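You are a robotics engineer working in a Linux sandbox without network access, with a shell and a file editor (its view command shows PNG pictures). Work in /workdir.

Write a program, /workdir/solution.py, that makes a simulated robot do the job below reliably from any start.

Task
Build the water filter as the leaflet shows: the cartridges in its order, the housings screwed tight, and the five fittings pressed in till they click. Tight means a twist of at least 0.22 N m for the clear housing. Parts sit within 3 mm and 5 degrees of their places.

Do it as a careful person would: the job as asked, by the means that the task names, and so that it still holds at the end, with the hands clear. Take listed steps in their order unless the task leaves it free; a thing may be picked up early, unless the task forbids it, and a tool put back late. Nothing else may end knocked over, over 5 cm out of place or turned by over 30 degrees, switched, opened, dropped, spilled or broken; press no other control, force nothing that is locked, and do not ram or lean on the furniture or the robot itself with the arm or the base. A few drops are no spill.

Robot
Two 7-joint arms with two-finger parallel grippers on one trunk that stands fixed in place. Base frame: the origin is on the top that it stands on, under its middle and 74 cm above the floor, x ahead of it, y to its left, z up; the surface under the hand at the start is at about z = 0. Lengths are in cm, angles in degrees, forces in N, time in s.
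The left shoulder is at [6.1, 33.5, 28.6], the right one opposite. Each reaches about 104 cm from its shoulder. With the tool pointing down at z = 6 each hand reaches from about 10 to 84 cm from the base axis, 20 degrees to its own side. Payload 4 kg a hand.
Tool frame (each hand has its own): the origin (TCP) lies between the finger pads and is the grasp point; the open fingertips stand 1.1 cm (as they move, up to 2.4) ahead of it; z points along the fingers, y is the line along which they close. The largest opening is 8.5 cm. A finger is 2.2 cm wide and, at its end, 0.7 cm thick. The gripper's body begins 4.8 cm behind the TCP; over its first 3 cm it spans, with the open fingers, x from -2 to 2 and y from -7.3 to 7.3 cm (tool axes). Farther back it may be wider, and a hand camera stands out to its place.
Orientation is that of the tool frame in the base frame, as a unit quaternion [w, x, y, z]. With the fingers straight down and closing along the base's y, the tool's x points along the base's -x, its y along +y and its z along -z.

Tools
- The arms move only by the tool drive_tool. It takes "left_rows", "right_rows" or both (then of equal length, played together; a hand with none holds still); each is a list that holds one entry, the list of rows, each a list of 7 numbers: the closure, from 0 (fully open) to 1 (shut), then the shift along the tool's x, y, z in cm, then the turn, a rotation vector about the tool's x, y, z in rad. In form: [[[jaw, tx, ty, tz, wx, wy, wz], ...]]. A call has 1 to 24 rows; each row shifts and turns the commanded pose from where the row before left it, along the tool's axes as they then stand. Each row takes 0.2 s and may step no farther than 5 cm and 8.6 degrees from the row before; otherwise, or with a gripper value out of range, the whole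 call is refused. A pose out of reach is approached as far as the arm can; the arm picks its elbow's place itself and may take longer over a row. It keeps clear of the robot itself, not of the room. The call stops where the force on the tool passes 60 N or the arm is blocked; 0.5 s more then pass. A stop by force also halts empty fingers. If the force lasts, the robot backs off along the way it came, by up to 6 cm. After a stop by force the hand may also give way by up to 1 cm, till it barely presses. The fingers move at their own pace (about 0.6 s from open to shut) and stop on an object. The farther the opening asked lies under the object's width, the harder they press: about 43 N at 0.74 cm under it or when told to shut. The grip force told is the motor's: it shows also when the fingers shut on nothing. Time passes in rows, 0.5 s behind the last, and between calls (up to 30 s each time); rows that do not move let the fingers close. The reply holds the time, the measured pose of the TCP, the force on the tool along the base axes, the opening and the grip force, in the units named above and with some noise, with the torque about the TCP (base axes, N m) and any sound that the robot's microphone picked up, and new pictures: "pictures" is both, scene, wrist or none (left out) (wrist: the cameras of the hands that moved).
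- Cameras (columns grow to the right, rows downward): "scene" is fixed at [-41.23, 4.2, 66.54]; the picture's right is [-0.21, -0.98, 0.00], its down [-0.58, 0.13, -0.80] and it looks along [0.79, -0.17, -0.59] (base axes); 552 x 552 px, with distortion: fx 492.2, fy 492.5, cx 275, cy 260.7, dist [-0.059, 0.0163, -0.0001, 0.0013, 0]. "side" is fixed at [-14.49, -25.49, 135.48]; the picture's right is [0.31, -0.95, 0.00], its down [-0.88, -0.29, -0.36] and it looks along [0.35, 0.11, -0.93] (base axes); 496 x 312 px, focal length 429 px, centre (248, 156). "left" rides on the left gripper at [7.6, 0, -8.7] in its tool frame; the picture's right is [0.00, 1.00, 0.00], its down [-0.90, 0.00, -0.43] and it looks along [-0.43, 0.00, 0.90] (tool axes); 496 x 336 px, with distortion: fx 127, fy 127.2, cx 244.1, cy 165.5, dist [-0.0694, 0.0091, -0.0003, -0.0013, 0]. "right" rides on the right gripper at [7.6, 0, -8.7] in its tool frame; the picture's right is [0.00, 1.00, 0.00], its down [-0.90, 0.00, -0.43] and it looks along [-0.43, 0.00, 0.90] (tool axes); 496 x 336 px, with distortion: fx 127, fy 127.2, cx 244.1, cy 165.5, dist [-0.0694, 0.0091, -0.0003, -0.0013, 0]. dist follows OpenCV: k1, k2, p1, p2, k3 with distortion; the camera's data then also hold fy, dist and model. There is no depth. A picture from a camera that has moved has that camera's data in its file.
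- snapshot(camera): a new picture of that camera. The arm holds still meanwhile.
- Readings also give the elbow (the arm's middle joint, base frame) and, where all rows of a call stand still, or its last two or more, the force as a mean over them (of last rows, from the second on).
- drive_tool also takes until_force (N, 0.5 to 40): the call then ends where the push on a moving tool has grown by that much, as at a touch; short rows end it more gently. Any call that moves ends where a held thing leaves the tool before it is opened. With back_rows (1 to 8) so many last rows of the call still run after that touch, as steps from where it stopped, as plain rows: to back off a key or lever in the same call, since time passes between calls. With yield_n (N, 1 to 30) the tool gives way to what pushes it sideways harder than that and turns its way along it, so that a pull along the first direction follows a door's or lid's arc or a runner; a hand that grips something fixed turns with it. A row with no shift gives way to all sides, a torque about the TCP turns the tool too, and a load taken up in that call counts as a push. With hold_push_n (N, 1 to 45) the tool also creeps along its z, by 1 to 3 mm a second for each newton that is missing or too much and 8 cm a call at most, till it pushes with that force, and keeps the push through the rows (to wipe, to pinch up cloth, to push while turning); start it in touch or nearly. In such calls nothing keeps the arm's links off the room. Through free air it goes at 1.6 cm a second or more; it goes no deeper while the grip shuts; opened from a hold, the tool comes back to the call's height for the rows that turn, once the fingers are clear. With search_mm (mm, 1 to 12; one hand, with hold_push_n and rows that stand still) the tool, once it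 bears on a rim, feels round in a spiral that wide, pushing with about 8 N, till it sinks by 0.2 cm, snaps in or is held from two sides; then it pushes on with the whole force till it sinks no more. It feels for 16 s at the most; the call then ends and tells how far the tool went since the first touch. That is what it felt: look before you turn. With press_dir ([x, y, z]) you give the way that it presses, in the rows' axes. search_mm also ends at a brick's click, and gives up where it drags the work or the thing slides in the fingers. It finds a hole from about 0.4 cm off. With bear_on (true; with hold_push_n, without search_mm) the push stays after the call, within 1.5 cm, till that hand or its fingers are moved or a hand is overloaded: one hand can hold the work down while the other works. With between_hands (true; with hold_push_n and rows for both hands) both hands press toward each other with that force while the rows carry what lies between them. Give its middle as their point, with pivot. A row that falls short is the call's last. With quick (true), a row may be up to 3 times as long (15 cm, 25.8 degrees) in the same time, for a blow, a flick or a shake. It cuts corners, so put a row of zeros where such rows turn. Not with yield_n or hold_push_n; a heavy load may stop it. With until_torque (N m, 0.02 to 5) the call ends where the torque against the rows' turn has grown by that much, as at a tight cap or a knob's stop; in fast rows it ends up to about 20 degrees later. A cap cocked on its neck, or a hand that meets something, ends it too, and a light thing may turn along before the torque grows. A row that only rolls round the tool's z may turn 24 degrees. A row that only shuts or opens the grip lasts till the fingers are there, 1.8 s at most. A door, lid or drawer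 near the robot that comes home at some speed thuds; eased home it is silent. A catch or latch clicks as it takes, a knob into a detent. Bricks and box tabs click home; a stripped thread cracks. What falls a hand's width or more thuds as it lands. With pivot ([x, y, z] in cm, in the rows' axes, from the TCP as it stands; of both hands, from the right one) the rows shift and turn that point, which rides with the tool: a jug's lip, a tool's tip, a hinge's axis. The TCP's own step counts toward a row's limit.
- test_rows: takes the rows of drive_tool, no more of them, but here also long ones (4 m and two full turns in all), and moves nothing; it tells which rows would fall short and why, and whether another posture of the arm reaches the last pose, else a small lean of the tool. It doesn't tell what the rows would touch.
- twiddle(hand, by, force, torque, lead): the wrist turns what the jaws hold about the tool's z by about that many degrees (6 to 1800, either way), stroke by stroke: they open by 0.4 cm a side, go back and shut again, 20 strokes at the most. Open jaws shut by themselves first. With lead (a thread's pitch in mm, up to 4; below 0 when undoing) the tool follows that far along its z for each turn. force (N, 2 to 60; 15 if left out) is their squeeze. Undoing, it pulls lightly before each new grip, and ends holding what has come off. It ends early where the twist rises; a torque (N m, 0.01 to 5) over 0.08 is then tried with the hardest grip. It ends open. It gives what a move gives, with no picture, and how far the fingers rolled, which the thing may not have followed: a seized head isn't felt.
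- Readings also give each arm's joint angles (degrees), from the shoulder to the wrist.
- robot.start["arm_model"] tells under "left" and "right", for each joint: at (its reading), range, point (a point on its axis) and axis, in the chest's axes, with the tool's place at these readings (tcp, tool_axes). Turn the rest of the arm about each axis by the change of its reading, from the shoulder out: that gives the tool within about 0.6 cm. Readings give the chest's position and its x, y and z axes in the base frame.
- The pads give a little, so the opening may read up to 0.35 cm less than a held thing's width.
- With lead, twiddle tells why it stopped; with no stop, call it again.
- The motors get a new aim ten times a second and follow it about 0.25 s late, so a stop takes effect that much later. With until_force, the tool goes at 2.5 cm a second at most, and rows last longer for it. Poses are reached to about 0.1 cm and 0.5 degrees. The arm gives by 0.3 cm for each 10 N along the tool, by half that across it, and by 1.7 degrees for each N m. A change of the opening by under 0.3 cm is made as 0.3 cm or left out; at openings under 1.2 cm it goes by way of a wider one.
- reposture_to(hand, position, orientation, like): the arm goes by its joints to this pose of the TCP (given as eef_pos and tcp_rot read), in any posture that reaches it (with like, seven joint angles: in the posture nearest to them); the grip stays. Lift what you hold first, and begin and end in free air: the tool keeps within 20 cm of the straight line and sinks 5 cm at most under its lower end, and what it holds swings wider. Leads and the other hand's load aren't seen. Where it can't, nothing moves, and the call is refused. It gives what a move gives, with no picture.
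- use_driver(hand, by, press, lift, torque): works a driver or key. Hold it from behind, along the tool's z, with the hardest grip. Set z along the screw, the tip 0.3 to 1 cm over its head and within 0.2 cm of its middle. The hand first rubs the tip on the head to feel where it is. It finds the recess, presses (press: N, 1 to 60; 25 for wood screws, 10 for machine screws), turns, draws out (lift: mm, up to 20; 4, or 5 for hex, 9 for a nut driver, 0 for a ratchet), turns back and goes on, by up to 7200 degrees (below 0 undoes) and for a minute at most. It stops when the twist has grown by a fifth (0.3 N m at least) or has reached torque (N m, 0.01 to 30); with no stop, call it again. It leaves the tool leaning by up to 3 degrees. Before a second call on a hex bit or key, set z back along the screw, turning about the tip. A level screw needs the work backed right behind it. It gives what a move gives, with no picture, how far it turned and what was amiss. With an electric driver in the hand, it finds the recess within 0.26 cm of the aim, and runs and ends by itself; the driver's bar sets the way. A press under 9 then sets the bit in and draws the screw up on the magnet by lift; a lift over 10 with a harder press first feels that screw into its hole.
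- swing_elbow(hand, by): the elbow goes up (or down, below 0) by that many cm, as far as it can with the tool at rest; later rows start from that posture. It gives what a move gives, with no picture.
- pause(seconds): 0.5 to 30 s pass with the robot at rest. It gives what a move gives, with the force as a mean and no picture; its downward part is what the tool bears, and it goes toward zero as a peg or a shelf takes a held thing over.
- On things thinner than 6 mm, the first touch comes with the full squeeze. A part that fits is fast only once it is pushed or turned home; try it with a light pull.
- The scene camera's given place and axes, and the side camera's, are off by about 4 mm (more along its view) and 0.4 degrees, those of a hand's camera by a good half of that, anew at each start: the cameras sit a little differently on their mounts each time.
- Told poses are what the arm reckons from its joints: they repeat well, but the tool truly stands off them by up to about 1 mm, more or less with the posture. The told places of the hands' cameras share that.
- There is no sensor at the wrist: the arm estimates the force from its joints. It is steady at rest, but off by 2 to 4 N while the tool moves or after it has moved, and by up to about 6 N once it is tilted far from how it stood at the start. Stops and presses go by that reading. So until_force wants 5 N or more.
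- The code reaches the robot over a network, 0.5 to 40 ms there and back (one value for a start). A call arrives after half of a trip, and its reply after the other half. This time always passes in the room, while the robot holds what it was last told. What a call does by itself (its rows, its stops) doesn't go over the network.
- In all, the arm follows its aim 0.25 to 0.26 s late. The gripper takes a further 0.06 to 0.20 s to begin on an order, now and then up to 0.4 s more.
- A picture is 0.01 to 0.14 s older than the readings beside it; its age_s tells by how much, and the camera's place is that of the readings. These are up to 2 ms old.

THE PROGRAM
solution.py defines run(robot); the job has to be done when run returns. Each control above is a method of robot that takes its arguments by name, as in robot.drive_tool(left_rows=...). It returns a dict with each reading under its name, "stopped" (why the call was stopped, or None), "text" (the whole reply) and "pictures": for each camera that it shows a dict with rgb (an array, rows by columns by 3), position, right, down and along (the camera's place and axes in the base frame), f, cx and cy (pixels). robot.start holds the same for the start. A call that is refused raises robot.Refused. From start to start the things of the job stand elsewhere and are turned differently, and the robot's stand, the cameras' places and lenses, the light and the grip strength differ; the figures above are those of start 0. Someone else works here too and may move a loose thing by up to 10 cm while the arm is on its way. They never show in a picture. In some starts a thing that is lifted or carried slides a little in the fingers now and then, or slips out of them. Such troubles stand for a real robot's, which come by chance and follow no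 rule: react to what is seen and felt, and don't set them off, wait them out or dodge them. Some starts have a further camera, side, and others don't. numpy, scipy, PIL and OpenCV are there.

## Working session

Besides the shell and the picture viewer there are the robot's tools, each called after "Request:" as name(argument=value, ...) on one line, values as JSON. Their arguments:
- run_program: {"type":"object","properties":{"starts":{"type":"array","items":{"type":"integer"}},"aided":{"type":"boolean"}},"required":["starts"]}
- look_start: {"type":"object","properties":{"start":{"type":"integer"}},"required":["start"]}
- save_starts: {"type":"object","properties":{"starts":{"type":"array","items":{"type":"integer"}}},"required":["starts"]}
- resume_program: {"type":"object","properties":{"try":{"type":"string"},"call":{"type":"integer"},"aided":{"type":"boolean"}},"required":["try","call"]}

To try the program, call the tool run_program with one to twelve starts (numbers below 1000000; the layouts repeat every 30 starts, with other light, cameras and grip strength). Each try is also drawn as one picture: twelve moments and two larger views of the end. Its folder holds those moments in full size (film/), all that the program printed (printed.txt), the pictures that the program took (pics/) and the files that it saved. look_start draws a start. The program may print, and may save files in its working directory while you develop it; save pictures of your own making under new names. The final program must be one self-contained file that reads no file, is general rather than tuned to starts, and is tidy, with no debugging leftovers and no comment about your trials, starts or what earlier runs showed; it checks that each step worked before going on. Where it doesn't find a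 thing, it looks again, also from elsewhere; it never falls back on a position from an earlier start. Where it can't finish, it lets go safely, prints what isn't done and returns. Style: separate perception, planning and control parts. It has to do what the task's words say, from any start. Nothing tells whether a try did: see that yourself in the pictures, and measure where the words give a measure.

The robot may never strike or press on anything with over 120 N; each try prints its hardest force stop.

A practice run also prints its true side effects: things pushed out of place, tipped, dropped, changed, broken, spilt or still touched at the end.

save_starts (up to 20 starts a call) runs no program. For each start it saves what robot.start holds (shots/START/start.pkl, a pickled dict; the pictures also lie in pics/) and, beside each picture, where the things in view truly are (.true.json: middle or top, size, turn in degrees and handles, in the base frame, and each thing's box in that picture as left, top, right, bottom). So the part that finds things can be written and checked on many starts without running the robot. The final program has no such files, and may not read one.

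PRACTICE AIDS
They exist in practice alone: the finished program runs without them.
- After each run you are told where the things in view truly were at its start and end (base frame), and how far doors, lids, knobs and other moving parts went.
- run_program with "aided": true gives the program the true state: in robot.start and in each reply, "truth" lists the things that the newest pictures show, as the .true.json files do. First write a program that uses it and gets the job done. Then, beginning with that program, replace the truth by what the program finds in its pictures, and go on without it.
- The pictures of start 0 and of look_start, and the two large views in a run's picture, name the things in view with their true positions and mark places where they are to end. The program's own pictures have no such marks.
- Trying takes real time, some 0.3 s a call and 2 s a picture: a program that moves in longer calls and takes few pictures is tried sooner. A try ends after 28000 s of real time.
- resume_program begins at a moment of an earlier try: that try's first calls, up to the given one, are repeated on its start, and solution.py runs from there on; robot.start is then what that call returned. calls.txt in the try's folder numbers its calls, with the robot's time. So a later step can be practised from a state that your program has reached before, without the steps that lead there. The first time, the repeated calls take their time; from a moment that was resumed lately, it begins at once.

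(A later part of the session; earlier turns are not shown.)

```bash
cd /workdir/dev; cat src/b_models.py; cat ed.py; cat x_job.py; cat x_hop.py; cat build.py
```

```text
# ======================================================================================
# Models of the things
# ======================================================================================

# Looks: hue (colour minus its mean, over its brightness) and the range of brightness, the bench being 1.
LOOKS = {
    "none": ((0, 0, 0), 0.45, 1.3),
    "red": ((0.9, -0.45, -0.45), 0.3, 2.5),
    "green": ((-0.25, 0.45, -0.2), 0.3, 2.5),
    "blue": ((-0.45, -0.08, 0.53), 0.3, 2.5),
    "sky": ((-0.4, 0.02, 0.38), 0.3, 2.5),
    "orange": ((0.55, 0.02, -0.57), 0.3, 2.5),
    "wood": ((0.38, 0.0, -0.38), 0.3, 2.5),
    "white": ((0, 0, 0), 1.35, 3.0),
    "pale": ((0, 0, 0), 0.6, 3.0),
    "grey": ((0, 0, 0), 0.95, 1.7),
    "dim": ((0, 0, 0), 0.3, 0.95),
    "soot": ((0, 0, 0), 0.3, 0.85),
    "black": ((0, 0, 0), 0.0, 0.55),
    "chrome": ((0, 0, 0), 0.0, 3.0),
    "steel": ((0, 0, 0), 0.9, 3.0),
}
LOOK = {name: i for i, name in enumerate(LOOKS)}
HUE = np.array([look[0] for look in LOOKS.values()], float)
BRIGHTNESS = np.array([look[1:] for look in LOOKS.values()])


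@dataclass
class Drum:
    """A cylinder from a to b, perhaps bored, with the looks of its side, its ends and its bore."""
    a: np.ndarray
    b: np.ndarray
    radius: float
    side: str
    ends: str = None
    bore: float = 0.0
    inside: str = None


def drum(z0, z1, radius, *looks, at=(0, 0), **more):
    return Drum(np.r_[at, z0], np.r_[at, z1], radius, *looks, **more)


def pipe(points, radius, look):
    points = np.asarray(points, float)
    slack = 0.04 * unit(points[1:] - points[:-1])
    return [Drum(a - s, b + s, radius, look) for a, b, s in zip(points[:-1], points[1:], slack)]


def placed(drums, at):
    return [replace(d, a=apply(at, d.a), b=apply(at, d.b)) for d in drums]


class Shape:
    """A body made of drums. It tells what a ray sees and where its edges lie."""

    def __init__(self, drums):
        self.drums = drums
        self.a = np.array([d.a for d in drums], float)
        span = np.array([d.b for d in drums]) - self.a
        self.length, self.axis = norm(span), unit(span)
        self.radius = np.array([d.radius for d in drums])
        self.bore = np.array([d.bore for d in drums])
        self.looks = np.array([[LOOK[n or d.side] for n in (d.side, d.inside, d.ends, d.ends)] for d in drums])
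        across = unit(np.cross(self.axis, np.where(np.abs(self.axis[:, 1:2]) < 0.9, EY, EZ)))
        self.frames = np.stack([across, np.cross(self.axis, across), self.axis], -1)
        self.hull = np.concatenate([self._rim(i, z, self.radius[i], 16)[0]
                                    for i in range(len(drums)) for z in (0, self.length[i])])
        self.middle = (self.hull.min(0) + self.hull.max(0)) / 2

    def _rim(self, i, z, radius, count):
        angle = (np.arange(count) + 0.5) * 2 * np.pi / count
        axes = self.frames[i].T
        return self.a[i] + (radius * direction(angle) + z * EZ) @ axes, direction(angle + np.pi / 2) @ axes

    def balls(self):
        """Balls along the drums' axes that roughly fill the shape: rows of x, y, z and radius."""
        counts = np.maximum(np.round(self.length / self.radius), 1).astype(int)
        return np.array([[*(d.a + (k + 0.5) / n * (d.b - d.a)), d.radius]
                         for d, n in zip(self.drums, counts) for k in range(n)])

    def girth(self, z):
        """The radius round the shape's own z axis at these heights."""
        central = (norm(self.a[:, :2]) < 0.01) & (self.axis[:, 2] > 0.99)
        along = z[..., None] - self.a[:, 2]
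        return (self.radius * (central & (along > 0) & (along < self.length))).max(-1)

    def cast(self, eye, rays):
        """The look and the distance of the first surface that each ray meets."""
        o = np.einsum("mi,mij->mj", eye - self.a, self.frames)
        d = np.einsum("ni,mij->nmj", rays, self.frames)
        a, b = dot(d[..., :2], d[..., :2]) + 1e-12, dot(d[..., :2], o[:, :2])
        hits = []
        for radius, sign in ((self.radius - 0.01, -1), (self.bore + 0.01, 1)):
            root = b * b - a * (dot(o[:, :2], o[:, :2]) - radius ** 2)
            t = (-b + sign * np.sqrt(np.abs(root))) / a
            z = o[:, 2] + t * d[..., 2]
            hits.append(np.where((root > 0) & (radius > 0.02) & (z > 0) & (z < self.length), t, np.inf))
        for z in (0.0, self.length):
            t = (z - o[:, 2]) / np.where(np.abs(d[..., 2]) < 1e-9, 1e-9, d[..., 2])
            r = norm(o[:, :2] + t[..., None] * d[..., :2])
            hits.append(np.where((r >= self.bore) & (r < self.radius), t, np.inf))
        hits = np.stack(hits, -1).reshape(len(rays), self.looks.size)
        hits[hits < 0] = np.inf
        first = hits.argmin(1)
        distance = hits[np.arange(len(rays)), first]
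        return np.where(np.isfinite(distance), self.looks.ravel()[first], 0), distance

    def edges(self, eye, spacing):
        """Points on the edges seen from the eye, their normals, and the looks behind and ahead of them."""
        pieces = []
        for i, length in enumerate(self.length):
            if length > 0.1 or self.bore[i] == 0:
                for z, radius in zip(*grid((0, length) if length > 0.1 else (length,),
                                           sorted({self.radius[i], self.bore[i]} - {0}))):
                    pieces.append(self._rim(i, z, radius, max(10, int(2 * np.pi * radius / spacing))))
            local = (eye - self.a[i]) @ self.frames[i]
            if norm(local[:2]) > self.radius[i] and length > 0.3:
                count = max(1, int(length / spacing))
                half = np.arccos(self.radius[i] / norm(local[:2]))
                angle, z = grid(heading(local) + np.array([-half, half]), (np.arange(count) + 0.5) / count)
                points = self.radius[i] * direction(angle) + np.outer(z * length, EZ)
                pieces.append((self.a[i] + points @ self.frames[i].T, np.tile(self.axis[i], (len(z), 1))))
        points, tangents = (np.concatenate(p) for p in zip(*pieces))
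        seen = self.cast(eye, unit(points - eye))[1] > norm(points - eye) - 0.12
        points, normals = points[seen], unit(np.cross(tangents, points - eye)[seen])
        behind, ahead = (self.cast(eye, unit(points + side * 0.13 * normals - eye))[0] for side in (-1, 1))
        keep = behind != ahead
        return points[keep], normals[keep], behind[keep], ahead[keep]


def cartridge_shape(side, ends):
    return Shape([drum(0, 7.2, 1.92, side, ends, bore=0.78, inside="black" if ends == "soot" else "dim")])


def tap_shape():
    bend = [(2.2 - 2.2 * np.cos(a), 0, 11.5 + 1.5 * np.sin(a)) for a in np.linspace(0, np.pi, 5)]
    return Shape([drum(0, 1.2, 0.48, "chrome"), drum(1.2, 3.6, 1.1, "chrome")]
                 + pipe([(0, 0, 3.6)] + bend + [(4.4, 0, 10.4)], 0.35, "steel"))


SHAPES = {
    "tube": Shape([drum(0, 8.8, 0.68, "sky", bore=0.42, inside="black")]),
    "seal": Shape(pipe(2.75 * direction(np.arange(17) * np.pi / 8) + 0.25 * EZ, 0.25, "red")),
    "white": cartridge_shape("pale", "white"),
    "black": cartridge_shape("black", "soot"),
    "orange": cartridge_shape("orange", "orange"),
    "collar": Shape([drum(0, 1.2, 1.52, "dim", "grey", bore=0.74, inside="black")]),
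    "housing": Shape([drum(0, 1.2, 2.83, "blue", bore=2.72), drum(9.0, 9.4, 2.83, "blue"),
                      drum(9.4, 11.0, 1.7, "blue")]),
    "plug": Shape([drum(0, 1.2, 0.48, "red"), drum(1.2, 2.6, 0.92, "red")]),
    "gauge": Shape([drum(0, 1.2, 0.5, "orange"), drum(1.2, 1.9, 0.85, "orange"), drum(1.9, 3.55, 1.8, "black"),
                    drum(3.55, 3.6, 1.6, "white")]),
    "connector": Shape([drum(0, 1.2, 0.48, "blue"), drum(1.2, 2.8, 1.08, "blue"), drum(2.8, 4.75, 0.7, "blue")]),
    "knob": Shape([drum(0, 1.2, 0.5, "green"), drum(1.2, 2.0, 0.8, "green"), drum(2.0, 3.0, 1.55, "green")]),
    "tap": tap_shape(),
}

BULKS = {**SHAPES, "housing": Shape([drum(0, 9.4, 2.83, "blue"), drum(9.4, 11.0, 1.7, "blue")])}
KIT = {"housing": 3, "tube": 3, "seal": 3, "orange": 1, "black": 1, "white": 1, "gauge": 1, "knob": 1, "plug": 1,
       "connector": 1, "tap": 1, "collar": 3}

# The ways in which each part can rest, as its tilt and its roll about its own axis in degrees.
UPRIGHT, LYING, HEAD_DOWN = (0, 0), (90, 0), (180, 0)
RESTS = {
    "tube": [UPRIGHT, LYING], "seal": [UPRIGHT], "collar": [UPRIGHT, LYING],
    "white": [UPRIGHT, LYING], "black": [UPRIGHT, LYING], "orange": [UPRIGHT, LYING],
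    "housing": [UPRIGHT, LYING, HEAD_DOWN], "plug": [UPRIGHT, LYING, HEAD_DOWN],
    "gauge": [UPRIGHT, (56, 0), LYING, HEAD_DOWN], "connector": [LYING, UPRIGHT, HEAD_DOWN],
    "knob": [UPRIGHT, (60, 0), LYING, HEAD_DOWN], "tap": [(94.5, 90), (94.5, -90)],
}
CARTRIDGES = ("white", "black", "orange")
STANDING = ("tube", "seal", "collar", *CARTRIDGES)


def rest_pose(kind, rest):
    """The part resting on the bench, with its middle over the origin."""
    shape, rotation = SHAPES[kind], about(EY, rest[0] * DEG) @ about(EZ, rest[1] * DEG)
    middle = rotation @ shape.middle
    return pose((-middle[0], -middle[1], -(shape.hull @ rotation[2]).min() + 0.02 * (rest[0] % 180 > 0)), rotation)


# The manifold's frame: its middle socket, x toward the tap's end, y toward the leaflet.
PLATE_TOP, PORT_TOP, SOCKET_TOP, PIN_TOP = 2.8, 4.2, 4.4, 4.8
SOCKETS = [(-8.8, 0.0), (0.0, 0.0), (8.8, 0.0)]
PORTS = {"gauge": (-15.8, 1.9), "connector": (-15.8, -3.5), "plug": (4.4, -5.4),
         "tap": (15.8, 1.8), "knob": (15.8, -3.8)}
PORT_LOOKS = {"gauge": "black", "connector": "blue", "plug": "red", "tap": "none", "knob": "green"}
PLATE_LOW, PLATE_HIGH = np.array([-19.0, -7.0, 0.0]), np.array([19.0, 4.6, PLATE_TOP])
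CARTRIDGE_TOP, TUBE_TOP = 10.0, 11.6


def port_drums(name, at=(0, 0)):
    return [drum(PLATE_TOP, PORT_TOP, 1.0, PORT_LOOKS[name], at=at, bore=0.52, inside="black")]


def socket_drums(at=(0, 0)):
    return [drum(PLATE_TOP, SOCKET_TOP, 2.4, "none", at=at, bore=2.11, inside="soot"),
            drum(PLATE_TOP, PLATE_TOP + 0.01, 2.11, "soot", at=at),
            drum(PLATE_TOP, PIN_TOP, 0.36, "soot", "white", at=at)]


MANIFOLD = Shape(sum([port_drums(*port) for port in PORTS.items()] + [socket_drums(at) for at in SOCKETS], []))
SOCKET = Shape(socket_drums())
TUBE_END = Shape([drum(CARTRIDGE_TOP, TUBE_TOP, 0.68, "sky", bore=0.42, inside="black")])
SEATED = {"seal": Shape(SHAPES["seal"].drums + [drum(0, SOCKET_TOP - PLATE_TOP, 2.4, "none")]),
          "tube": Shape(SHAPES["tube"].drums + [drum(0, SOCKET_TOP - PLATE_TOP, 2.4, "none", bore=2.11)]),
          **{name: Shape(SHAPES[name].drums + [drum(0, PORT_TOP - 3.0, 1.0, "none", bore=0.52)]) for name in PORTS}}


@dataclass
class Fitting:
    """How a part goes in: the mouth that it has to meet, and some heights.

    Its foot meets the mouth at entry, may be dropped from drop, is let go at release and ends at home.
    The fingertips stay above fingers.
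    """
    mouth: Shape
    entry: float
    drop: float
    release: float
    home: float
    fingers: float


FITS = {
    "seal": Fitting(SOCKET, PIN_TOP, 5.2, SOCKET_TOP + 0.05, PLATE_TOP, SOCKET_TOP),
    "tube": Fitting(SOCKET, PIN_TOP, 4.0, PLATE_TOP, PLATE_TOP, PIN_TOP),
    "collar": Fitting(TUBE_END, TUBE_TOP, 11.0, CARTRIDGE_TOP, CARTRIDGE_TOP, CARTRIDGE_TOP + 0.15),
    "housing": Fitting(None, TUBE_TOP, 4.5, 4.1, 3.3, 12.9),
    **{name: Fitting(TUBE_END, TUBE_TOP, 5.5, PLATE_TOP, PLATE_TOP, PIN_TOP + 0.5) for name in CARTRIDGES},
    **{name: Fitting(Shape(port_drums(name)), PORT_TOP, 3.85, 3.55, 3.0, PORT_TOP + 0.1) for name in PORTS},
}

# Parts that aren't round: how many equal ways they have to face, and the mark that shows how they do
# (its feature, its height, the radii between which it lies and its direction on the part).
FACES = {"gauge": 1, "knob": 5, "tap": 1}
FACE_MARKS = {"gauge": ("needle", 3.6, (0.45, 1.15), -135 * DEG), "knob": ("green", 2.5, (1.25, 1.8), 90 * DEG)}

# The bench in the manifold's frame. The leaflet's frame lies at the middle of its lower edge.
BENCH_LOW, BENCH_HIGH = np.array([-59.0, -36.0]), np.array([59.0, 45.0])
WALL_BACK, WALL_RIGHT = 45.0, 63.5
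RACKS = {"seal": np.array([24.6, 6.2, 1.6]), "spare": np.array([26.0, 5.6, 2.2]), "tube": np.array([15.0, 4.4, 1.2])}
PEGS = Shape([drum(1.2, 3.6, 0.35, "wood", at=(x, 0)) for x in (-5.2, 0, 5.2)])
LEAFLET_WIDTH, LEAFLET_HEIGHT = 42.0, 29.7
LEAFLET_USUAL, LEAFLET_LEAN = pose((-2.5, 25.5, 0)), pose(rotation=about(EX, -30 * DEG))
def sub(f,a,b):
    f='/workdir/dev/'+(f if '.' in f else [x for x in __import__('glob').glob('src/*.py') if x.startswith('src/'+f+'_')][0])
    s=open(f).read(); assert s.count(a)==1,(f,a,s.count(a)); open(f,'w').write(s.replace(a,b))
def between(f,a,b,new):
    f='/workdir/dev/'+[x for x in __import__('glob').glob('src/*.py') if x.startswith('src/'+f+'_')][0]
    s=open(f).read(); assert s.count(a)==1,(a,s.count(a)); i=s.index(a); j=s.index(b,i+1) if b else len(s); open(f,'w').write(s[:i]+new+s[j:])
import sys; sys.path.insert(0,'/workdir/dev')
import devlog
_run=run
def run(robot):
    devlog.job(globals(),robot,_run)
import sys; sys.path.insert(0,'/workdir/dev')
import devlog,pickle
_run=run
def exp(self, hand, seat, mouth):
    rig,pilot,scout=self.rig,self.pilot,self.scout
    foot=lambda: pilot.held_pose(hand)[:3,3]
    rng=np.random.default_rng(2); res={}
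    home=rig.tool(hand); top=mouth+TUBE_TOP*EZ
    rig.line(hand,self.squared_up(hand,pose(top+1.0*EZ)))
    def measure():
        rig.line(hand,self.squared_up(hand,pose(top+[0.3,0,0.6]))); rig.shift(hand,-1.5*EZ,step=0.1,until_force=5); z=foot()[2]; rig.shift(hand,0.7*EZ); return z
    for trial in range(72):
        v=trial%3 if trial<54 else 3+trial%2
        if trial%6==0 or trial>=54:
            z=measure(); pilot.in_hand[hand]=shifted(pilot.in_hand[hand],(z-TUBE_TOP)*EZ); LOG('Z',z)
        aim=top+np.r_[rng.normal(0,0.09,2),0]
        if v<3:
            th=(6,10,15)[v]
            upright=self.squared_up(hand,pose(aim))
            axis=unit(upright[:3,1]*[1,1,0])*(1 if trial%2 else -1); low=np.cross(axis,EZ)
            at=lambda tilt,aside,depth: shifted(turned(upright,about(axis,tilt*DEG),aim),aside*low-depth*EZ)
            rig.line(hand,at(th,0.3,-0.7))
            rig.drive(hand,np.array([rig.tool(hand),at(th,0.3,-0.4),at(th,0.3,-0.1),at(th,0.3,0.1),at(th,0.2,0.12),at(th,0.1,0.14),at(th,0,0.16),at(th,-0.1,0.18),at(th,-0.2,0.2),at(th,-0.3,0.22),at(th,-0.4,0.24),at(th*.6,-0.3,0.28),at(th*.3,-0.2,0.32),at(0,-0.1,0.36)]))
            info=''
        else:
            rig.line(hand,self.squared_up(hand,pose(aim+0.4*EZ)))
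            rig.shift(hand,-0.8*EZ,step=0.15,until_force=5)
            t0=rig.state['t']
            r=rig.stand(hand,3,hold_push_n=8,search_mm=(3,6)[v-3]); info=f"{rig.state['t']-t0:.0f}s "+str(r['stopped'])[:80]
        ok=foot()[2]<TUBE_TOP-0.2 and rig.force(hand)[2]<5 or foot()[2]<TUBE_TOP-0.5
        LOG('RESULT',v,int(ok),(aim-top)[:2],foot()-top,rig.force(hand)[2],info); res.setdefault(v,[]).append(int(ok))
        rig.shift(hand,(TUBE_TOP+0.7-foot()[2])*EZ,step=1.0)
        if not self.holding(hand): break
        if trial%12==11:
            rig.shift(hand,2*EZ); rig.line(hand,shifted(home,1.0*EZ)); pilot.view(hand); rig.line(hand,self.squared_up(hand,pose(top+1.0*EZ)))
    import builtins; builtins.print({k:''.join(map(str,x)) for k,x in res.items()}); raise SystemExit
Builder.thread_on=exp
def run(robot):
    try: devlog.job(globals(),robot,_run)
    except SystemExit: pass
import glob,sys,re
src='\n\n'.join(open(f).read().rstrip()+'\n' for f in sorted(glob.glob('/workdir/dev/src/*.py')))
clean=''.join(l for l in src.splitlines(True) if '#DBG' not in l)
open('/workdir/dev/sol.py','w').write(src+'\n\ndef LOG(*a): print(*a)\n')
if len(sys.argv)>1:
    open('/workdir/solution.py','w').write(clean if sys.argv[1]=='final' else src+'\n\n'+open(sys.argv[1]).read())
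```

```bash
cd /workdir/dev; cat devlog.py; cat dry.py; cat dd; cat lg; cat tv.py; cat t20.py; cat src/a_common.py | sed -n 1,120p
```

```text
"""development wrapper: logs calls, stores raw views"""
import pickle,time,os,numpy as np
np.set_printoptions(precision=2,suppress=True,linewidth=200)
def install(G,tag=''):
    Rig,Pilot,View=G['Rig'],G['Pilot'],G['View']
    log=open('log.txt','w')
    def L(*a): print(*a,file=log,flush=True)
    G['LOG']=L
    S={'n':0,'pic':0}
    call=Rig.call
    def c(self,control,**k):
        r=call(self,control,**k); S['n']+=1
        if control!='snapshot':
            h=k.get('hand') or ('left' if 'left_rows' in k else 'right')
            extra=[l for l in r['text'].split('\n') if not l.startswith(('left','right','chest','t:','truth'))]
            opt={a:b for a,b in k.items() if not a.endswith('rows') and a not in('hand',)}
            L(f"  #{S['n']} {control[:5]} {h[0]} n{len(k.get(h+'_rows',[[]])[0])} {opt or ''} t{r['t']:.0f} p{r[h+'_eef_pos']} F{r[h+'_force']} M{r[h+'_wrist_torque'][2]} w{r[h+'_gripper_width']} q{np.round(r[h+'_joint angles']).astype(int).tolist()}",' | '.join(extra)[:200], 'STOP '+r['stopped'][:90] if r['stopped'] else '')
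        return r
    Rig.call=c
    view=Rig.view
    os.makedirs('views',exist_ok=True)
    def v(self,camera,picture=None,load=None):
        picture=picture or self.call('snapshot',camera=camera)['pictures'][camera]
        out=view(self,camera,picture,load); out.n=S['pic']
        pickle.dump(dict(picture={k:x for k,x in picture.items()},state={k:x for k,x in self.state.items() if k.startswith(('left','right'))},camera=camera,mount=self.mounts.get(camera,np.eye(4)),bench=self.bench.astype(np.float32),call=S['n'],load=load),open(f"views/{S['pic']:03d}.pkl",'wb'))
        L(f"  #{S['n']} view {S['pic']} {camera} eye {out.eye}"); S['pic']+=1
        return out
    Rig.view=v
    fol=Pilot.follow
    def f(self,hand,path,opening=None):
        try: fol(self,hand,path,opening)
        finally:
            with open('paths.pkl','ab') as o:
                for d in getattr(self,'dbg',[]): pickle.dump((S['n'],)+d,o)
            self.dbg=[]
        L(f"     path cost {path.cost:.1f} rows {len(path.poses)-1} miss {self.rig.miss(hand,path.poses[-1]):.2f} qerr {np.degrees(np.abs(self.rig.joints(hand)-path.joints[-1]).max()):.1f} swivel {np.degrees(self.rig.arms[hand].swivel(self.rig.joints(hand))):.0f} cpu {time.process_time():.0f}")
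    Pilot.follow=f
    for name in ('raise_elbow','clear_way','detour','reposture'):
        def w(self,*a,_f=getattr(Pilot,name),_n=name):
            L('   remedy',_n,a[0]); return _f(self,*a)
        setattr(Pilot,name,w)
    return S

def pack(world,seats,rig,n):
    return dict(n=n,state={k:v for k,v in rig.state.items() if k not in('pictures','truth')},mounts=rig.mounts,bench=rig.bench,asked=rig.asked,clicks=rig.clicks,
        world={k:v for k,v in vars(world).items() if k!='things'},things=[(t.kind,t.at,t.built) for t in world.things],
        seats=[(s.kind,s.place,s.name,None if s.thing is None else world.things.index(s.thing),s.done) for s in seats])
def unpack(G,c):
    w=G['World'](c['world']['manifold']); vars(w).update(c['world']); w.things=[G['Thing'](*t) for t in c['things']]
    return w,[G['Seat'](k,p,n,None if i is None else w.things[i],d) for k,p,n,i,d in c['seats']]
def job(G,robot,run):
    """runs the job with logs and checkpoints; resumes from the checkpoint that matches robot.start"""
    import glob,json,traceback,builtins
    S=install(G); L=G['LOG']; opts=json.load(open('/workdir/dev/opts.json')); opts.update(opts.get(os.getcwd().split('start')[-1].split('_')[0],{}))
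    G['print']=lambda *a:(L('PRINT',*a),builtins.print(f"[{S['n']}]",*a) if opts.get('loud') or str(a[0]).startswith(('Stop','The f')) else None)
    os.makedirs('ckpt',exist_ok=True); B=G['Builder']; inst=B.install; seats_in_order=G['seats_in_order']; box={}
    def sio(order): box['seats']=seats_in_order(order); return box['seats']
    G['seats_in_order']=sio
    class Enough(Exception): pass
    def install_(self,seat):
        k=box['seats'].index(seat); self.rig.call('pause',seconds=0.5); st=self.rig.state
        pickle.dump(pack(self.world,box['seats'],self.rig,S['n']),open(f"ckpt/{k:02d}_{st['t']:.1f}_{st['left_eef_pos'][0]:.1f}.pkl",'wb'))
        L(f"SEAT {k} {seat.name} call {S['n']} t {st['t']:.0f} cpu {time.process_time():.0f}")
        if k>=opts.get('stop',99): raise Enough()
        if k not in opts.get('skip',[]) and not (k<15 and k%3 in box.setdefault('dead',set())):
            self.ROUNDS=opts.get('rounds',self.ROUNDS)
            try: inst(self,seat)
            except G['Trouble'] as e:
                if not opts.get('goon') or any(self.pilot.held.values()): raise
                G['print']('GAVE UP',e)
                if 3<=k<15: box['dead'].add(k%3)
    B.install=install_
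    try:
        if robot.start['t']<1: return run(robot)
        st=robot.start; f=sorted(glob.glob(f"/workdir/runs/*/ckpt/*_{st['t']:.1f}_{st['left_eef_pos'][0]:.1f}.pkl"))[0]
        c=pickle.load(open(f,'rb')); S['n']=c['n']; L('resumed',f)
        robot.start.update({k:c['state'][k] for k in('arm_model','chest position')})
        rig=G['Rig'](robot); rig.mounts,rig.bench,rig.asked,rig.clicks=c['mounts'],c['bench'],c['asked'],c['clicks']
        world,seats=unpack(G,c); box['seats']=seats; pilot=G['Pilot'](rig,world); scout=G['Scout'](rig,pilot,world); b=B(rig,pilot,scout,world)
        k0=int(os.path.basename(f)[:2])
        for seat in seats[k0:]: b.install(seat)
        G['print']('The filter is built (resumed)')
    except Enough: pass
    except Exception: L(traceback.format_exc()); builtins.print(traceback.format_exc()[-700:])
"""dry run of the control flow on the kinematic stand-in, perception stubbed"""
from fake import *
import devlog,sys
G=vars(sol)
if sys.argv[1].isdigit() and len(sys.argv[1])<3:
    r=Fake(int(sys.argv[1])); rig=Rig(r); world=pickle.load(open(f'worlds/{sys.argv[1]}.pkl','rb')); world.surveyed=True; seats=[s for s in seats_in_order(CARTRIDGES)]
    for k in KIT:
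        for _ in range(world.missing(k)): seats.remove([s for s in seats if s.kind==k][-1])
else:
    f=sorted(glob.glob(f'/workdir/runs/{sys.argv[1]}/ckpt/00*'))[0]; c=pickle.load(open(f,'rb'))
    r=Fake(0); r.start.update(c['state']); r.q={h:np.radians(c['state'][h+'_joint angles']) for h in HANDS}
    rig=Rig(r); world,seats=devlog.unpack(G,c)
ARMS.update(rig.arms); r.twiddle=lambda **k:{**r.reply(),'stopped':'twist'}
pilot=Pilot(rig,world); scout=Scout(rig,pilot,world); b=Builder(rig,pilot,scout,world)
sol.LOG=lambda *a:None
class V:
    def __init__(s,e): s.eye=e
N=[0,0]
def view(h): N[1]+=1; return V(apply(rig.tool(h),CAMERA_AT))
pilot.view=view; scout.locate=lambda t,v:None; scout.track_manifold=lambda v:0; scout.dbg_pose=lambda *a:0
scout.mouth=lambda seat,v:world.pose_of(seat,0.)[:3,3]; b.check_grip=lambda *a:None; b.holding=lambda h:True
def insp(seat,views=None): pilot.look(world.pose_of(seat,FITS[seat.kind].home)[:3,3]+seat.thing.shape.middle,17); seat.thing.at=pose(world.pose_of(seat,FITS[seat.kind].home)[:3,3],about(EZ,heading(seat.thing.at[:3,0])))
b.inspect=insp; sol.facing=lambda k,at,v:at
pr=b.press
def press(seat): pr(seat); rig.clicks+=1; return True
b.press=press; b.tighten=lambda h,w:(rig.grip(h,w+1.5),True)[1]
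sc=b.screw
def screw(seat):
    try: sc(seat)
    except Trouble as e:
        if 'not down' not in str(e): raise
b.screw=screw
call=rig.call
def cc(*a,**k): N[0]+=1; return call(*a,**k)
rig.call=cc
for name in ('raise_elbow','clear_way','detour','reposture'):
    def w(self,*a,_f=getattr(Pilot,name),_n=name):
        x=_f(self,*a)
        if x: print(_n[:3].upper(),end=' ')
        return x
    setattr(Pilot,name,w)
b.ROUNDS=5; go=Pilot.go
def go2(self,hand,goals,costs,tails=None,opening=None):
    try: return go(self,hand,goals,costs,tails,opening)
    except NoWay:
        if len(sys.argv)>2:
            print('\nNOWAY',hand,sys._getframe(1).f_code.co_name,'other',np.degrees(rig.joints(other(hand))).round(),rig.tool(other(hand))[:3,3].round())
            __import__('whyno').why(hand,goals,costs,tails,self.surroundings(hand),self.moving_body(hand,opening),rig.joints(hand),rig.tool(hand),rig.arms[hand])
        raise
Pilot.go=go2
import os
FROM=int(os.environ.get('FROM',0)); TO=int(os.environ.get('TO',99)); rng=np.random.default_rng(int(os.environ.get('SEED',0)))
tk=b.take
def take(thing,seat,move):
    c=thing.centre; m=tk(thing,seat,move)
    if m.stopover or len(sys.argv)>2: print(f"[{thing.kind[:3]} {c[:2].round().astype(int).tolist()} {m.hand[0]}{m.costs[0]:.0f}"+(f">{m.stopover.at[:2,3].round().astype(int).tolist()}{'U' if lean(m.stopover.at)<.1 else ''}]" if m.stopover else ']'),end=' ')
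    return m
b.take=take
if 'SEED' in os.environ:
    for t in world.things:
        if t.kind in('seal','tube'): continue
        for _ in range(20):
            at=turned(shifted(t.at,rng.uniform(0,10)*direction(rng.uniform(0,7))),about(EZ,rng.uniform(-.5,.5)),t.centre)
            h=apply(at,t.shape.hull)
            if gaps(world.solids(without=[t])+[Balls(a.column) for a in rig.arms.values()],np.c_[h,np.zeros(len(h))],bench=False).min()>1.5: t.at=at; break
for k,s in enumerate(seats):
    if k<FROM:
        s.thing=world.loose(s.kind)[0]; s.thing.built=True; s.thing.at=world.pose_of(s,FITS[s.kind].home); continue
    if k>=TO: break
    t=time.process_time()
    try: b.install(s)
    except Trouble as e: print('FAILED',e); break
    if time.process_time()-t>6: print(s.kind[:3]+f'{time.process_time()-t:.0f}',end=' ')
print('L'+sys.argv[1],'calls',N,'t',round(r.t))
#!/bin/bash
# dd layouts... : dry runs, two at a time
printf '%s\n' "$@" | xargs -P2 -I{} sh -c 'timeout 500 python3 dry.py {} $V 2>&1 | tr "\n" " " | cut -c1-${W:-500} > /tmp/d{}.txt'
for l in "$@"; do cat /tmp/d$l.txt; done
#!/bin/bash
# lg run from to : compact log between call numbers; 4th arg q keeps joints
python3 - "$@" <<'P'
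import sys,re
run,a,b=sys.argv[1],int(sys.argv[2]),int(sys.argv[3]); mode=sys.argv[4] if len(sys.argv)>4 else ''
n=0
for l in open(f'/workdir/runs/{run}/log.txt'):
    m=re.match(r'\s+#(\d+)',l)
    if m: n=int(m[1])
    if not a<=n<=b: continue
    if 's' in mode and m and 'STOP' not in l and 'heard' not in l: continue
    if 'path cost' in l and 'p' not in mode: continue
    if 'manifold support' in l and 'm' not in mode: continue
    l=re.sub(r"stops so far: [^|]*?N( \| )?",'',l); l=re.sub(r" STOP .*",'',l)
    l=re.sub(r"stopped in row (\d+) \(\w+ hand\): ",r'!r\1 ',l).replace('the force on the tool changed by as much as was asked','touch').replace('; the commanded pose is now the measured one','')
    l=l.replace("{'until_force': ",'{uf').replace('drive ','').replace(', ',',')
    if 'q' not in mode: l=re.sub(r" q\[[^\]]*\]",'',l)
    if 'M' not in mode: l=re.sub(r" M-?[\d.]+",'',l)
    l=re.sub(r' +',' ',l).replace('[ ','[').strip()
    if 'view' in l and m: l=l.split(' eye')[0]
    print(l[:190])
P
import pickle,numpy as np,cv2,time,json,glob
import sol
from sol import *
np.set_printoptions(precision=2,suppress=True,linewidth=200)
def load(s): return pickle.load(open(f'/workdir/shots/{s}/start.pkl','rb'))
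D0=load(0)
ARMS={h:Arm(D0['arm_model'][h],np.array(D0['chest position'])) for h in HANDS}
BENCH0=np.c_[box_points((0,-50),(56,50),2.),np.zeros(28*50)]
def toolpose(d,h):
    q=d[h+'_tcp_rot']; return pose(d[h+'_eef_pos'],Rotation.from_quat([*q[1:],q[0]]).as_matrix())
def blockers(d,cam):
    out=[MAST_FOOT,MAST_POLE]
    for h in HANDS:
        q=np.radians(d[h+'_joint angles']); w=min(8.5,d[h+'_gripper_width'])
        hb=hand_balls(w) if h!=cam else np.concatenate([finger_balls(w),PALM])
        out+=[ARMS[h].column,ARMS[h].link_balls(q),moved(toolpose(d,h),hb)]
    return np.concatenate(out)
def startviews(s):
    d=load(s); return {c:View(p,blockers(d,c),BENCH0,c) for c,p in d['pictures'].items()}
def capview(n,cam):
    d=pickle.load(open(f'/workdir/cap/{n}.pkl','rb')); return View(d,blockers(d,cam),BENCH0,cam)
def show(v,k=1,gain=120):
    return np.ascontiguousarray(cv2.resize(np.clip(v.colour*gain,0,255).astype(np.uint8),None,fx=k,fy=k,interpolation=cv2.INTER_CUBIC))
def masked(v,k=1):
    im=show(v,k); m=cv2.resize((v.depth<900).astype(np.uint8),None,fx=3*k,fy=3*k,interpolation=cv2.INTER_NEAREST)[:im.shape[0],:im.shape[1]]>0
    im[m]=im[m]*0.6+np.array([0,90,0]); return im
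def draw(im,v,shape,at,k=1,col=(255,255,0),o=(0,0)):
    p=apply(at,shape.edges(apply(inverse(at),v.eye),0.25)[0])
    for q in (v.project(p[v.sees(p)])-o+.5)*k-.5: cv2.circle(im,(int(round(q[0])),int(round(q[1]))),0 if k<4 else 1,col,-1)
    return im
def crop(v,shape,at,size=400,pad=1.3,extra=()):
    px=v.project(apply(at,shape.hull)); c=(px.max(0)+px.min(0))/2; r=min(np.ptp(px,axis=0).max()/2*pad+3,200); k=size/(2*r); o=c-r
    im=cv2.warpAffine(np.clip(v.colour*120,0,255).astype(np.uint8),np.array([[k,0,(-o[0]+.5)*k-.5],[0,k,(-o[1]+.5)*k-.5]]),(size,size),flags=cv2.INTER_CUBIC)
    for a,col in extra: draw(im,v,shape,a,k,col,o)
    return draw(im,v,shape,at,k,o=o)
def save(n,im): cv2.imwrite(f'/workdir/v/{n}.png',im[:,:,::-1])
def sheet(n,ims,cols):
    H=max(i.shape[0] for i in ims); W=max(i.shape[1] for i in ims)
    ims=[np.pad(i,((0,H-i.shape[0]),(0,W-i.shape[1]),(0,0))) for i in ims]
    ims=ims+[ims[0]*0]*(-len(ims)%cols)
    save(n,np.vstack([np.hstack(ims[i:i+cols]) for i in range(0,len(ims),cols)]))
def label(im,t,y=16): cv2.putText(im,t,(3,y),0,.5,(0,0,0),3); cv2.putText(im,t,(3,y),0,.5,(255,255,0),1); return im
def truth(s):
    th={}
    for f in glob.glob(f'/workdir/shots/{s%30}/pics/*.true.json'):
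        for t in json.load(open(f))['things']: th[(t['name'],tuple(t['centre']))]=t
    return list(th.values())
def mounted(n,cam,mount):
    v=capview(n,cam); v.frame=v.told@mount; return v
def around(v,c,r,size=460):
    px=v.project(np.array(c,float)); rr=r*v.scale(np.array(c,float)); k=size/(2*rr); o=px-rr
    return cv2.warpAffine(np.clip(v.colour*120,0,255).astype(np.uint8),np.array([[k,0,(-o[0]+.5)*k-.5],[0,k,(-o[1]+.5)*k-.5]]),(size,size),flags=cv2.INTER_CUBIC)
def runview(run,i,mounts=None):
    d=pickle.load(open(f'/workdir/runs/{run}/views/{i:03d}.pkl','rb'))
    v=View(d['picture'],blockers(d['state'],d['camera']),d['bench'].astype(float),d['camera']); v.state=d['state']; v.n=i; v.call=d['call']
    v.frame=v.told@(d['mount'] if mounts is None else mounts.get(d['camera'],np.eye(4))); return v
def runviews(run): return [runview(run,i) for i in range(len(glob.glob(f'/workdir/runs/{run}/views/*.pkl')))]
def ortho(views,at,z=0,low=(-62,-38),high=(62,48),cell=.2):
    xs,ys=np.meshgrid(np.arange(low[0],high[0],cell),np.arange(high[1],low[1],-cell)); P=apply(at,np.stack([xs,ys,xs*0+z],-1).reshape(-1,3))
    tot=0;W=0
    for v in views:
        px=v.project(P); l=P-v.eye; w=(v.sees(P,px)*(v.scale(P)*l[:,2]/norm(l))**2)**2; tot=tot+sample(v.colour,px)*w[:,None]; W=W+w
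    return np.ascontiguousarray(np.clip(tot/(W[:,None]+1e-3)*120,0,255).astype(np.uint8).reshape(xs.shape+(3,)))
def overlay(w,vs,z=1.2,cell=.14,low=(-62,-38),high=(62,36)):
    im=ortho(vs,w.room,z,low,high,cell); back=inverse(w.room)
    def px(p): p=apply(back,p); return np.c_[(p[:,0]-low[0])/cell,(high[1]-p[:,1])/cell].astype(np.int32)
    for n,a in w.racks.items():
        q=px(apply(a,RACKS[n]*np.array([[-.5,-.5,0],[.5,-.5,0],[.5,.5,0],[-.5,.5,0]]))); cv2.polylines(im,[q],True,(0,255,255),1); cv2.putText(im,n,tuple(q[0]),0,.4,(0,255,255))
    cv2.polylines(im,[px(apply(w.leaflet,np.array([[-21,4,0],[-21,0,0],[21,0,0],[21,4,0.]])))],False,(0,255,0),1)
    for t in w.things:
        q=px(apply(t.at,t.shape.hull)); cv2.polylines(im,[cv2.convexHull(q)],True,(255,255,0),1); cv2.putText(im,t.kind[:4],tuple(q.max(0)),0,.4,(255,255,0))
    return im
from tv import *
import sys
run=sys.argv[1]; c=[float(x) for x in sys.argv[2].split(',')]; r=float(sys.argv[3])
ims=[label(around(runview(run,int(i)),c,r,380),i) for i in sys.argv[4:]]
sheet('a',ims,min(4,len(ims)))
"""Builds the water filter as its leaflet shows.

The file has five parts: geometry, the models of the things, perception, planning and control.
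Lengths are in cm, angles in radians unless a name says otherwise, poses are 4 x 4 matrices.
"""
import os

os.environ.setdefault("OMP_NUM_THREADS", "1")
os.environ.setdefault("OPENBLAS_NUM_THREADS", "1")

from dataclasses import dataclass, replace
from functools import lru_cache
from itertools import permutations

import cv2
import numpy as np
from scipy.spatial.distance import cdist
from scipy.spatial.transform import Rotation

cv2.setNumThreads(1)

# ======================================================================================
# Geometry
# ======================================================================================

EX, EY, EZ = np.eye(3)
DEG = np.pi / 180
DOWN = np.diag([-1.0, 1.0, -1.0])
HANDS = ("left", "right")


def norm(v):
    return np.linalg.norm(v, axis=-1)


def unit(v):
    return v / np.maximum(norm(v), 1e-9)[..., None]


def dot(a, b):
    return (a * b).sum(-1)


def wrap(angle):
    return (angle + np.pi) % (2 * np.pi) - np.pi


def heading(v):
    return np.arctan2(v[..., 1], v[..., 0])


def direction(angle):
    return np.stack([np.cos(angle), np.sin(angle), np.zeros_like(angle)], -1)


def about(axis, angle):
    """Rotation matrices about one unit axis by one angle or an array of them."""
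    x, y, z = axis
    k = np.array([[0, -z, y], [z, 0, -x], [-y, x, 0.0]])
    angle = np.asarray(angle, float)[..., None, None]
    return np.eye(3) + np.sin(angle) * k + (1 - np.cos(angle)) * (k @ k)


def from_rotvec(v):
    v = np.asarray(v, float)
    return Rotation.from_rotvec(v.reshape(-1, 3)).as_matrix().reshape(v.shape[:-1] + (3, 3))


def to_rotvec(r):
    return Rotation.from_matrix(r.reshape(-1, 3, 3)).as_rotvec().reshape(r.shape[:-2] + (3,))


def swing(a, b):
    """The smallest rotation that takes the direction a to the direction b."""
    axis = np.cross(a, b)
    return from_rotvec(unit(axis) * np.arctan2(norm(axis), dot(a, b))[..., None])


def pose(position=(0.0, 0.0, 0.0), rotation=np.eye(3)):
    position = np.asarray(position, float)
    out = np.zeros(np.broadcast_shapes(position.shape[:-1], rotation.shape[:-2]) + (4, 4))
    out[..., :3, :3], out[..., :3, 3], out[..., 3, 3] = rotation, position, 1
    return out


def inverse(t):
    r = np.swapaxes(t[..., :3, :3], -1, -2)
    return pose(-(r @ t[..., :3, 3:])[..., 0], r)


def apply(t, points):
    """Points of a frame in its parent; for a stack of poses, one set of points per pose."""
    points = np.asarray(points, float)
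    if points.ndim == 1:
        return t[..., :3, :3] @ points + t[..., :3, 3]
    return points @ np.swapaxes(t[..., :3, :3], -1, -2) + t[..., None, :3, 3]


def shifted(t, by):
    return pose(t[..., :3, 3] + by, t[..., :3, :3])


def turned(t, rotation, point):
    """The pose t after a rotation (in the parent's axes) about a point."""
    arm = (t[..., :3, 3] - point)[..., None]
    return pose((rotation @ arm)[..., 0] + point, rotation @ t[..., :3, :3])


def spun(angle):
    return pose(rotation=about(EZ, angle))


def lean(t):
    """The angle between a frame's z axis and the vertical."""
    return np.arccos(np.clip(t[..., 2, 2], -1, 1))


def grid(*axes):
    """All combinations of the values given, one array for each argument."""
    return [a.ravel() for a in np.meshgrid(*axes, indexing="ij")]
```

```bash
cd /workdir/dev; for s in 4 5 7 10 11; do echo "== $s"; grep -n "SEAT 1[2-5]\|twiddl\|PRINT" ../runs/024_start$s/log.txt | awk '/SEAT 12/{f=1} f' | cut -c1-330 | sed 's/ q\[[^]]*\]//' | head -24; done
```

```text
== 4
886:SEAT 12 the housing of socket 1 call 502 t 638 cpu 46
888:SEAT 13 the housing of socket 2 call 503 t 639 cpu 46
970:    twiddled foot [0.07 0.11 3.54]
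1002:SEAT 14 the housing of socket 3 call 578 t 817 cpu 52
1072:    twiddled foot [0.21 0.02 3.21]
1074:    twiddled foot [ 0.1  -0.03  3.18]
1106:SEAT 15 the plug call 647 t 992 cpu 56
1115:PRINT Not done: the collar of socket 1, the housing of socket 1, the plug, the gauge, the connector, the tap, the knob.
== 5
== 7
== 10
== 11
grep: ../runs/024_start7/log.txt: No such file or directory
grep: ../runs/024_start10/log.txt: No such file or directory
grep: ../runs/024_start11/log.txt: No such file or directory
```

```bash
cd /workdir/dev; ls ../runs | tail -22 | tr '\n' ' '; for f in ../runs/024_start*/log.txt; do grep -H "twidd " $f | sed 's/ q\[[^]]*\]//; s/.*runs.024_//; s/{.*}//; s/stops so far: [^|]*|//' | cut -c1-420; done
```

```text
020_start4 020_start5 020_start6 020_start7 020_start8 020_start9 021_start0 022_start0 022_start2 023_start0 023_start2 024_start0 024_start1 024_start2 024_start3 024_start4 024_start6 024_start8 024_start9 025_start0 026_start0 027_start0 start4/log.txt:  #552 twidd r n0  t796 p[28.35, 11.95, 15.48] F[0.9, -2.9, 1.3] M0.03 w4.85 fingers rolled: 890.0 | strokes: 7 | stopped: the twist at the wrist rose to the torque asked for STOP the twist at the wrist rose to the torque asked for
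start4/log.txt:  #620 twidd l n0  t948 p[28.28, 3.15, 15.51] F[1.9, 2.2, -2.1] M-0.05 w4.88 fingers rolled: 860.0 | strokes: 6 
start4/log.txt:  #621 twidd l n0  t972 p[28.3, 3.23, 15.48] F[0.4, 1.5, -0.1] M0.02 w4.88 fingers rolled: 41.0 | strokes: 2 | stopped: the twist at the wrist rose to the torque asked for STOP the twist at the wrist rose to the torque asked for
start9/log.txt:  #122 twidd l n0  t229 p[28.31, 30.64, 15.44] F[1.1, 1.1, 0.0] M0.08 w4.9 fingers rolled: 740.0 | strokes: 5 
start9/log.txt:  #123 twidd l n0  t256 p[28.34, 30.7, 15.35] F[1.1, 1.2, 0.9] M0.06 w4.9 fingers rolled: 124.0 | strokes: 3 | stopped: the twist at the wrist rose to the torque asked for STOP the twist at the wrist rose to the torque asked for
start9/log.txt:  #214 twidd l n0  t444 p[28.25, 22.05, 16.32] F[1.1, 0.4, 0.3] M-0.06 w4.9 fingers rolled: 780.0 | strokes: 5 
start9/log.txt:  #215 twidd l n0  t470 p[28.34, 22.12, 16.22] F[1.3, 0.9, -1.0] M0.13 w4.9 fingers rolled: 95.0 | strokes: 3 | stopped: the twist at the wrist rose to the torque asked for STOP the twist at the wrist rose to the torque asked for
start9/log.txt:  #308 twidd r n0  t600 p[28.41, 13.23, 16.17] F[1.7, -0.7, 1.7] M-0.09 w0.0 fingers rolled: 220.0 | strokes: 2 | stopped: the grip shut on nothing STOP the grip shut on nothing
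start9/log.txt:  #309 twidd r n0  t602 p[28.41, 13.23, 16.17] F[1.7, -0.7, 1.7] M-0.09 w0.0 fingers rolled: 0.0 | strokes: 0 | stopped: the jaws are shut, and hold nothing STOP the jaws are shut, and hold nothing
start9/log.txt:  #310 twidd r n0  t604 p[28.41, 13.23, 16.17] F[1.6, -0.7, 1.6] M-0.11 w0.0 fingers rolled: 0.0 | strokes: 0 | stopped: the jaws are shut, and hold nothing STOP the jaws are shut, and hold nothing
```

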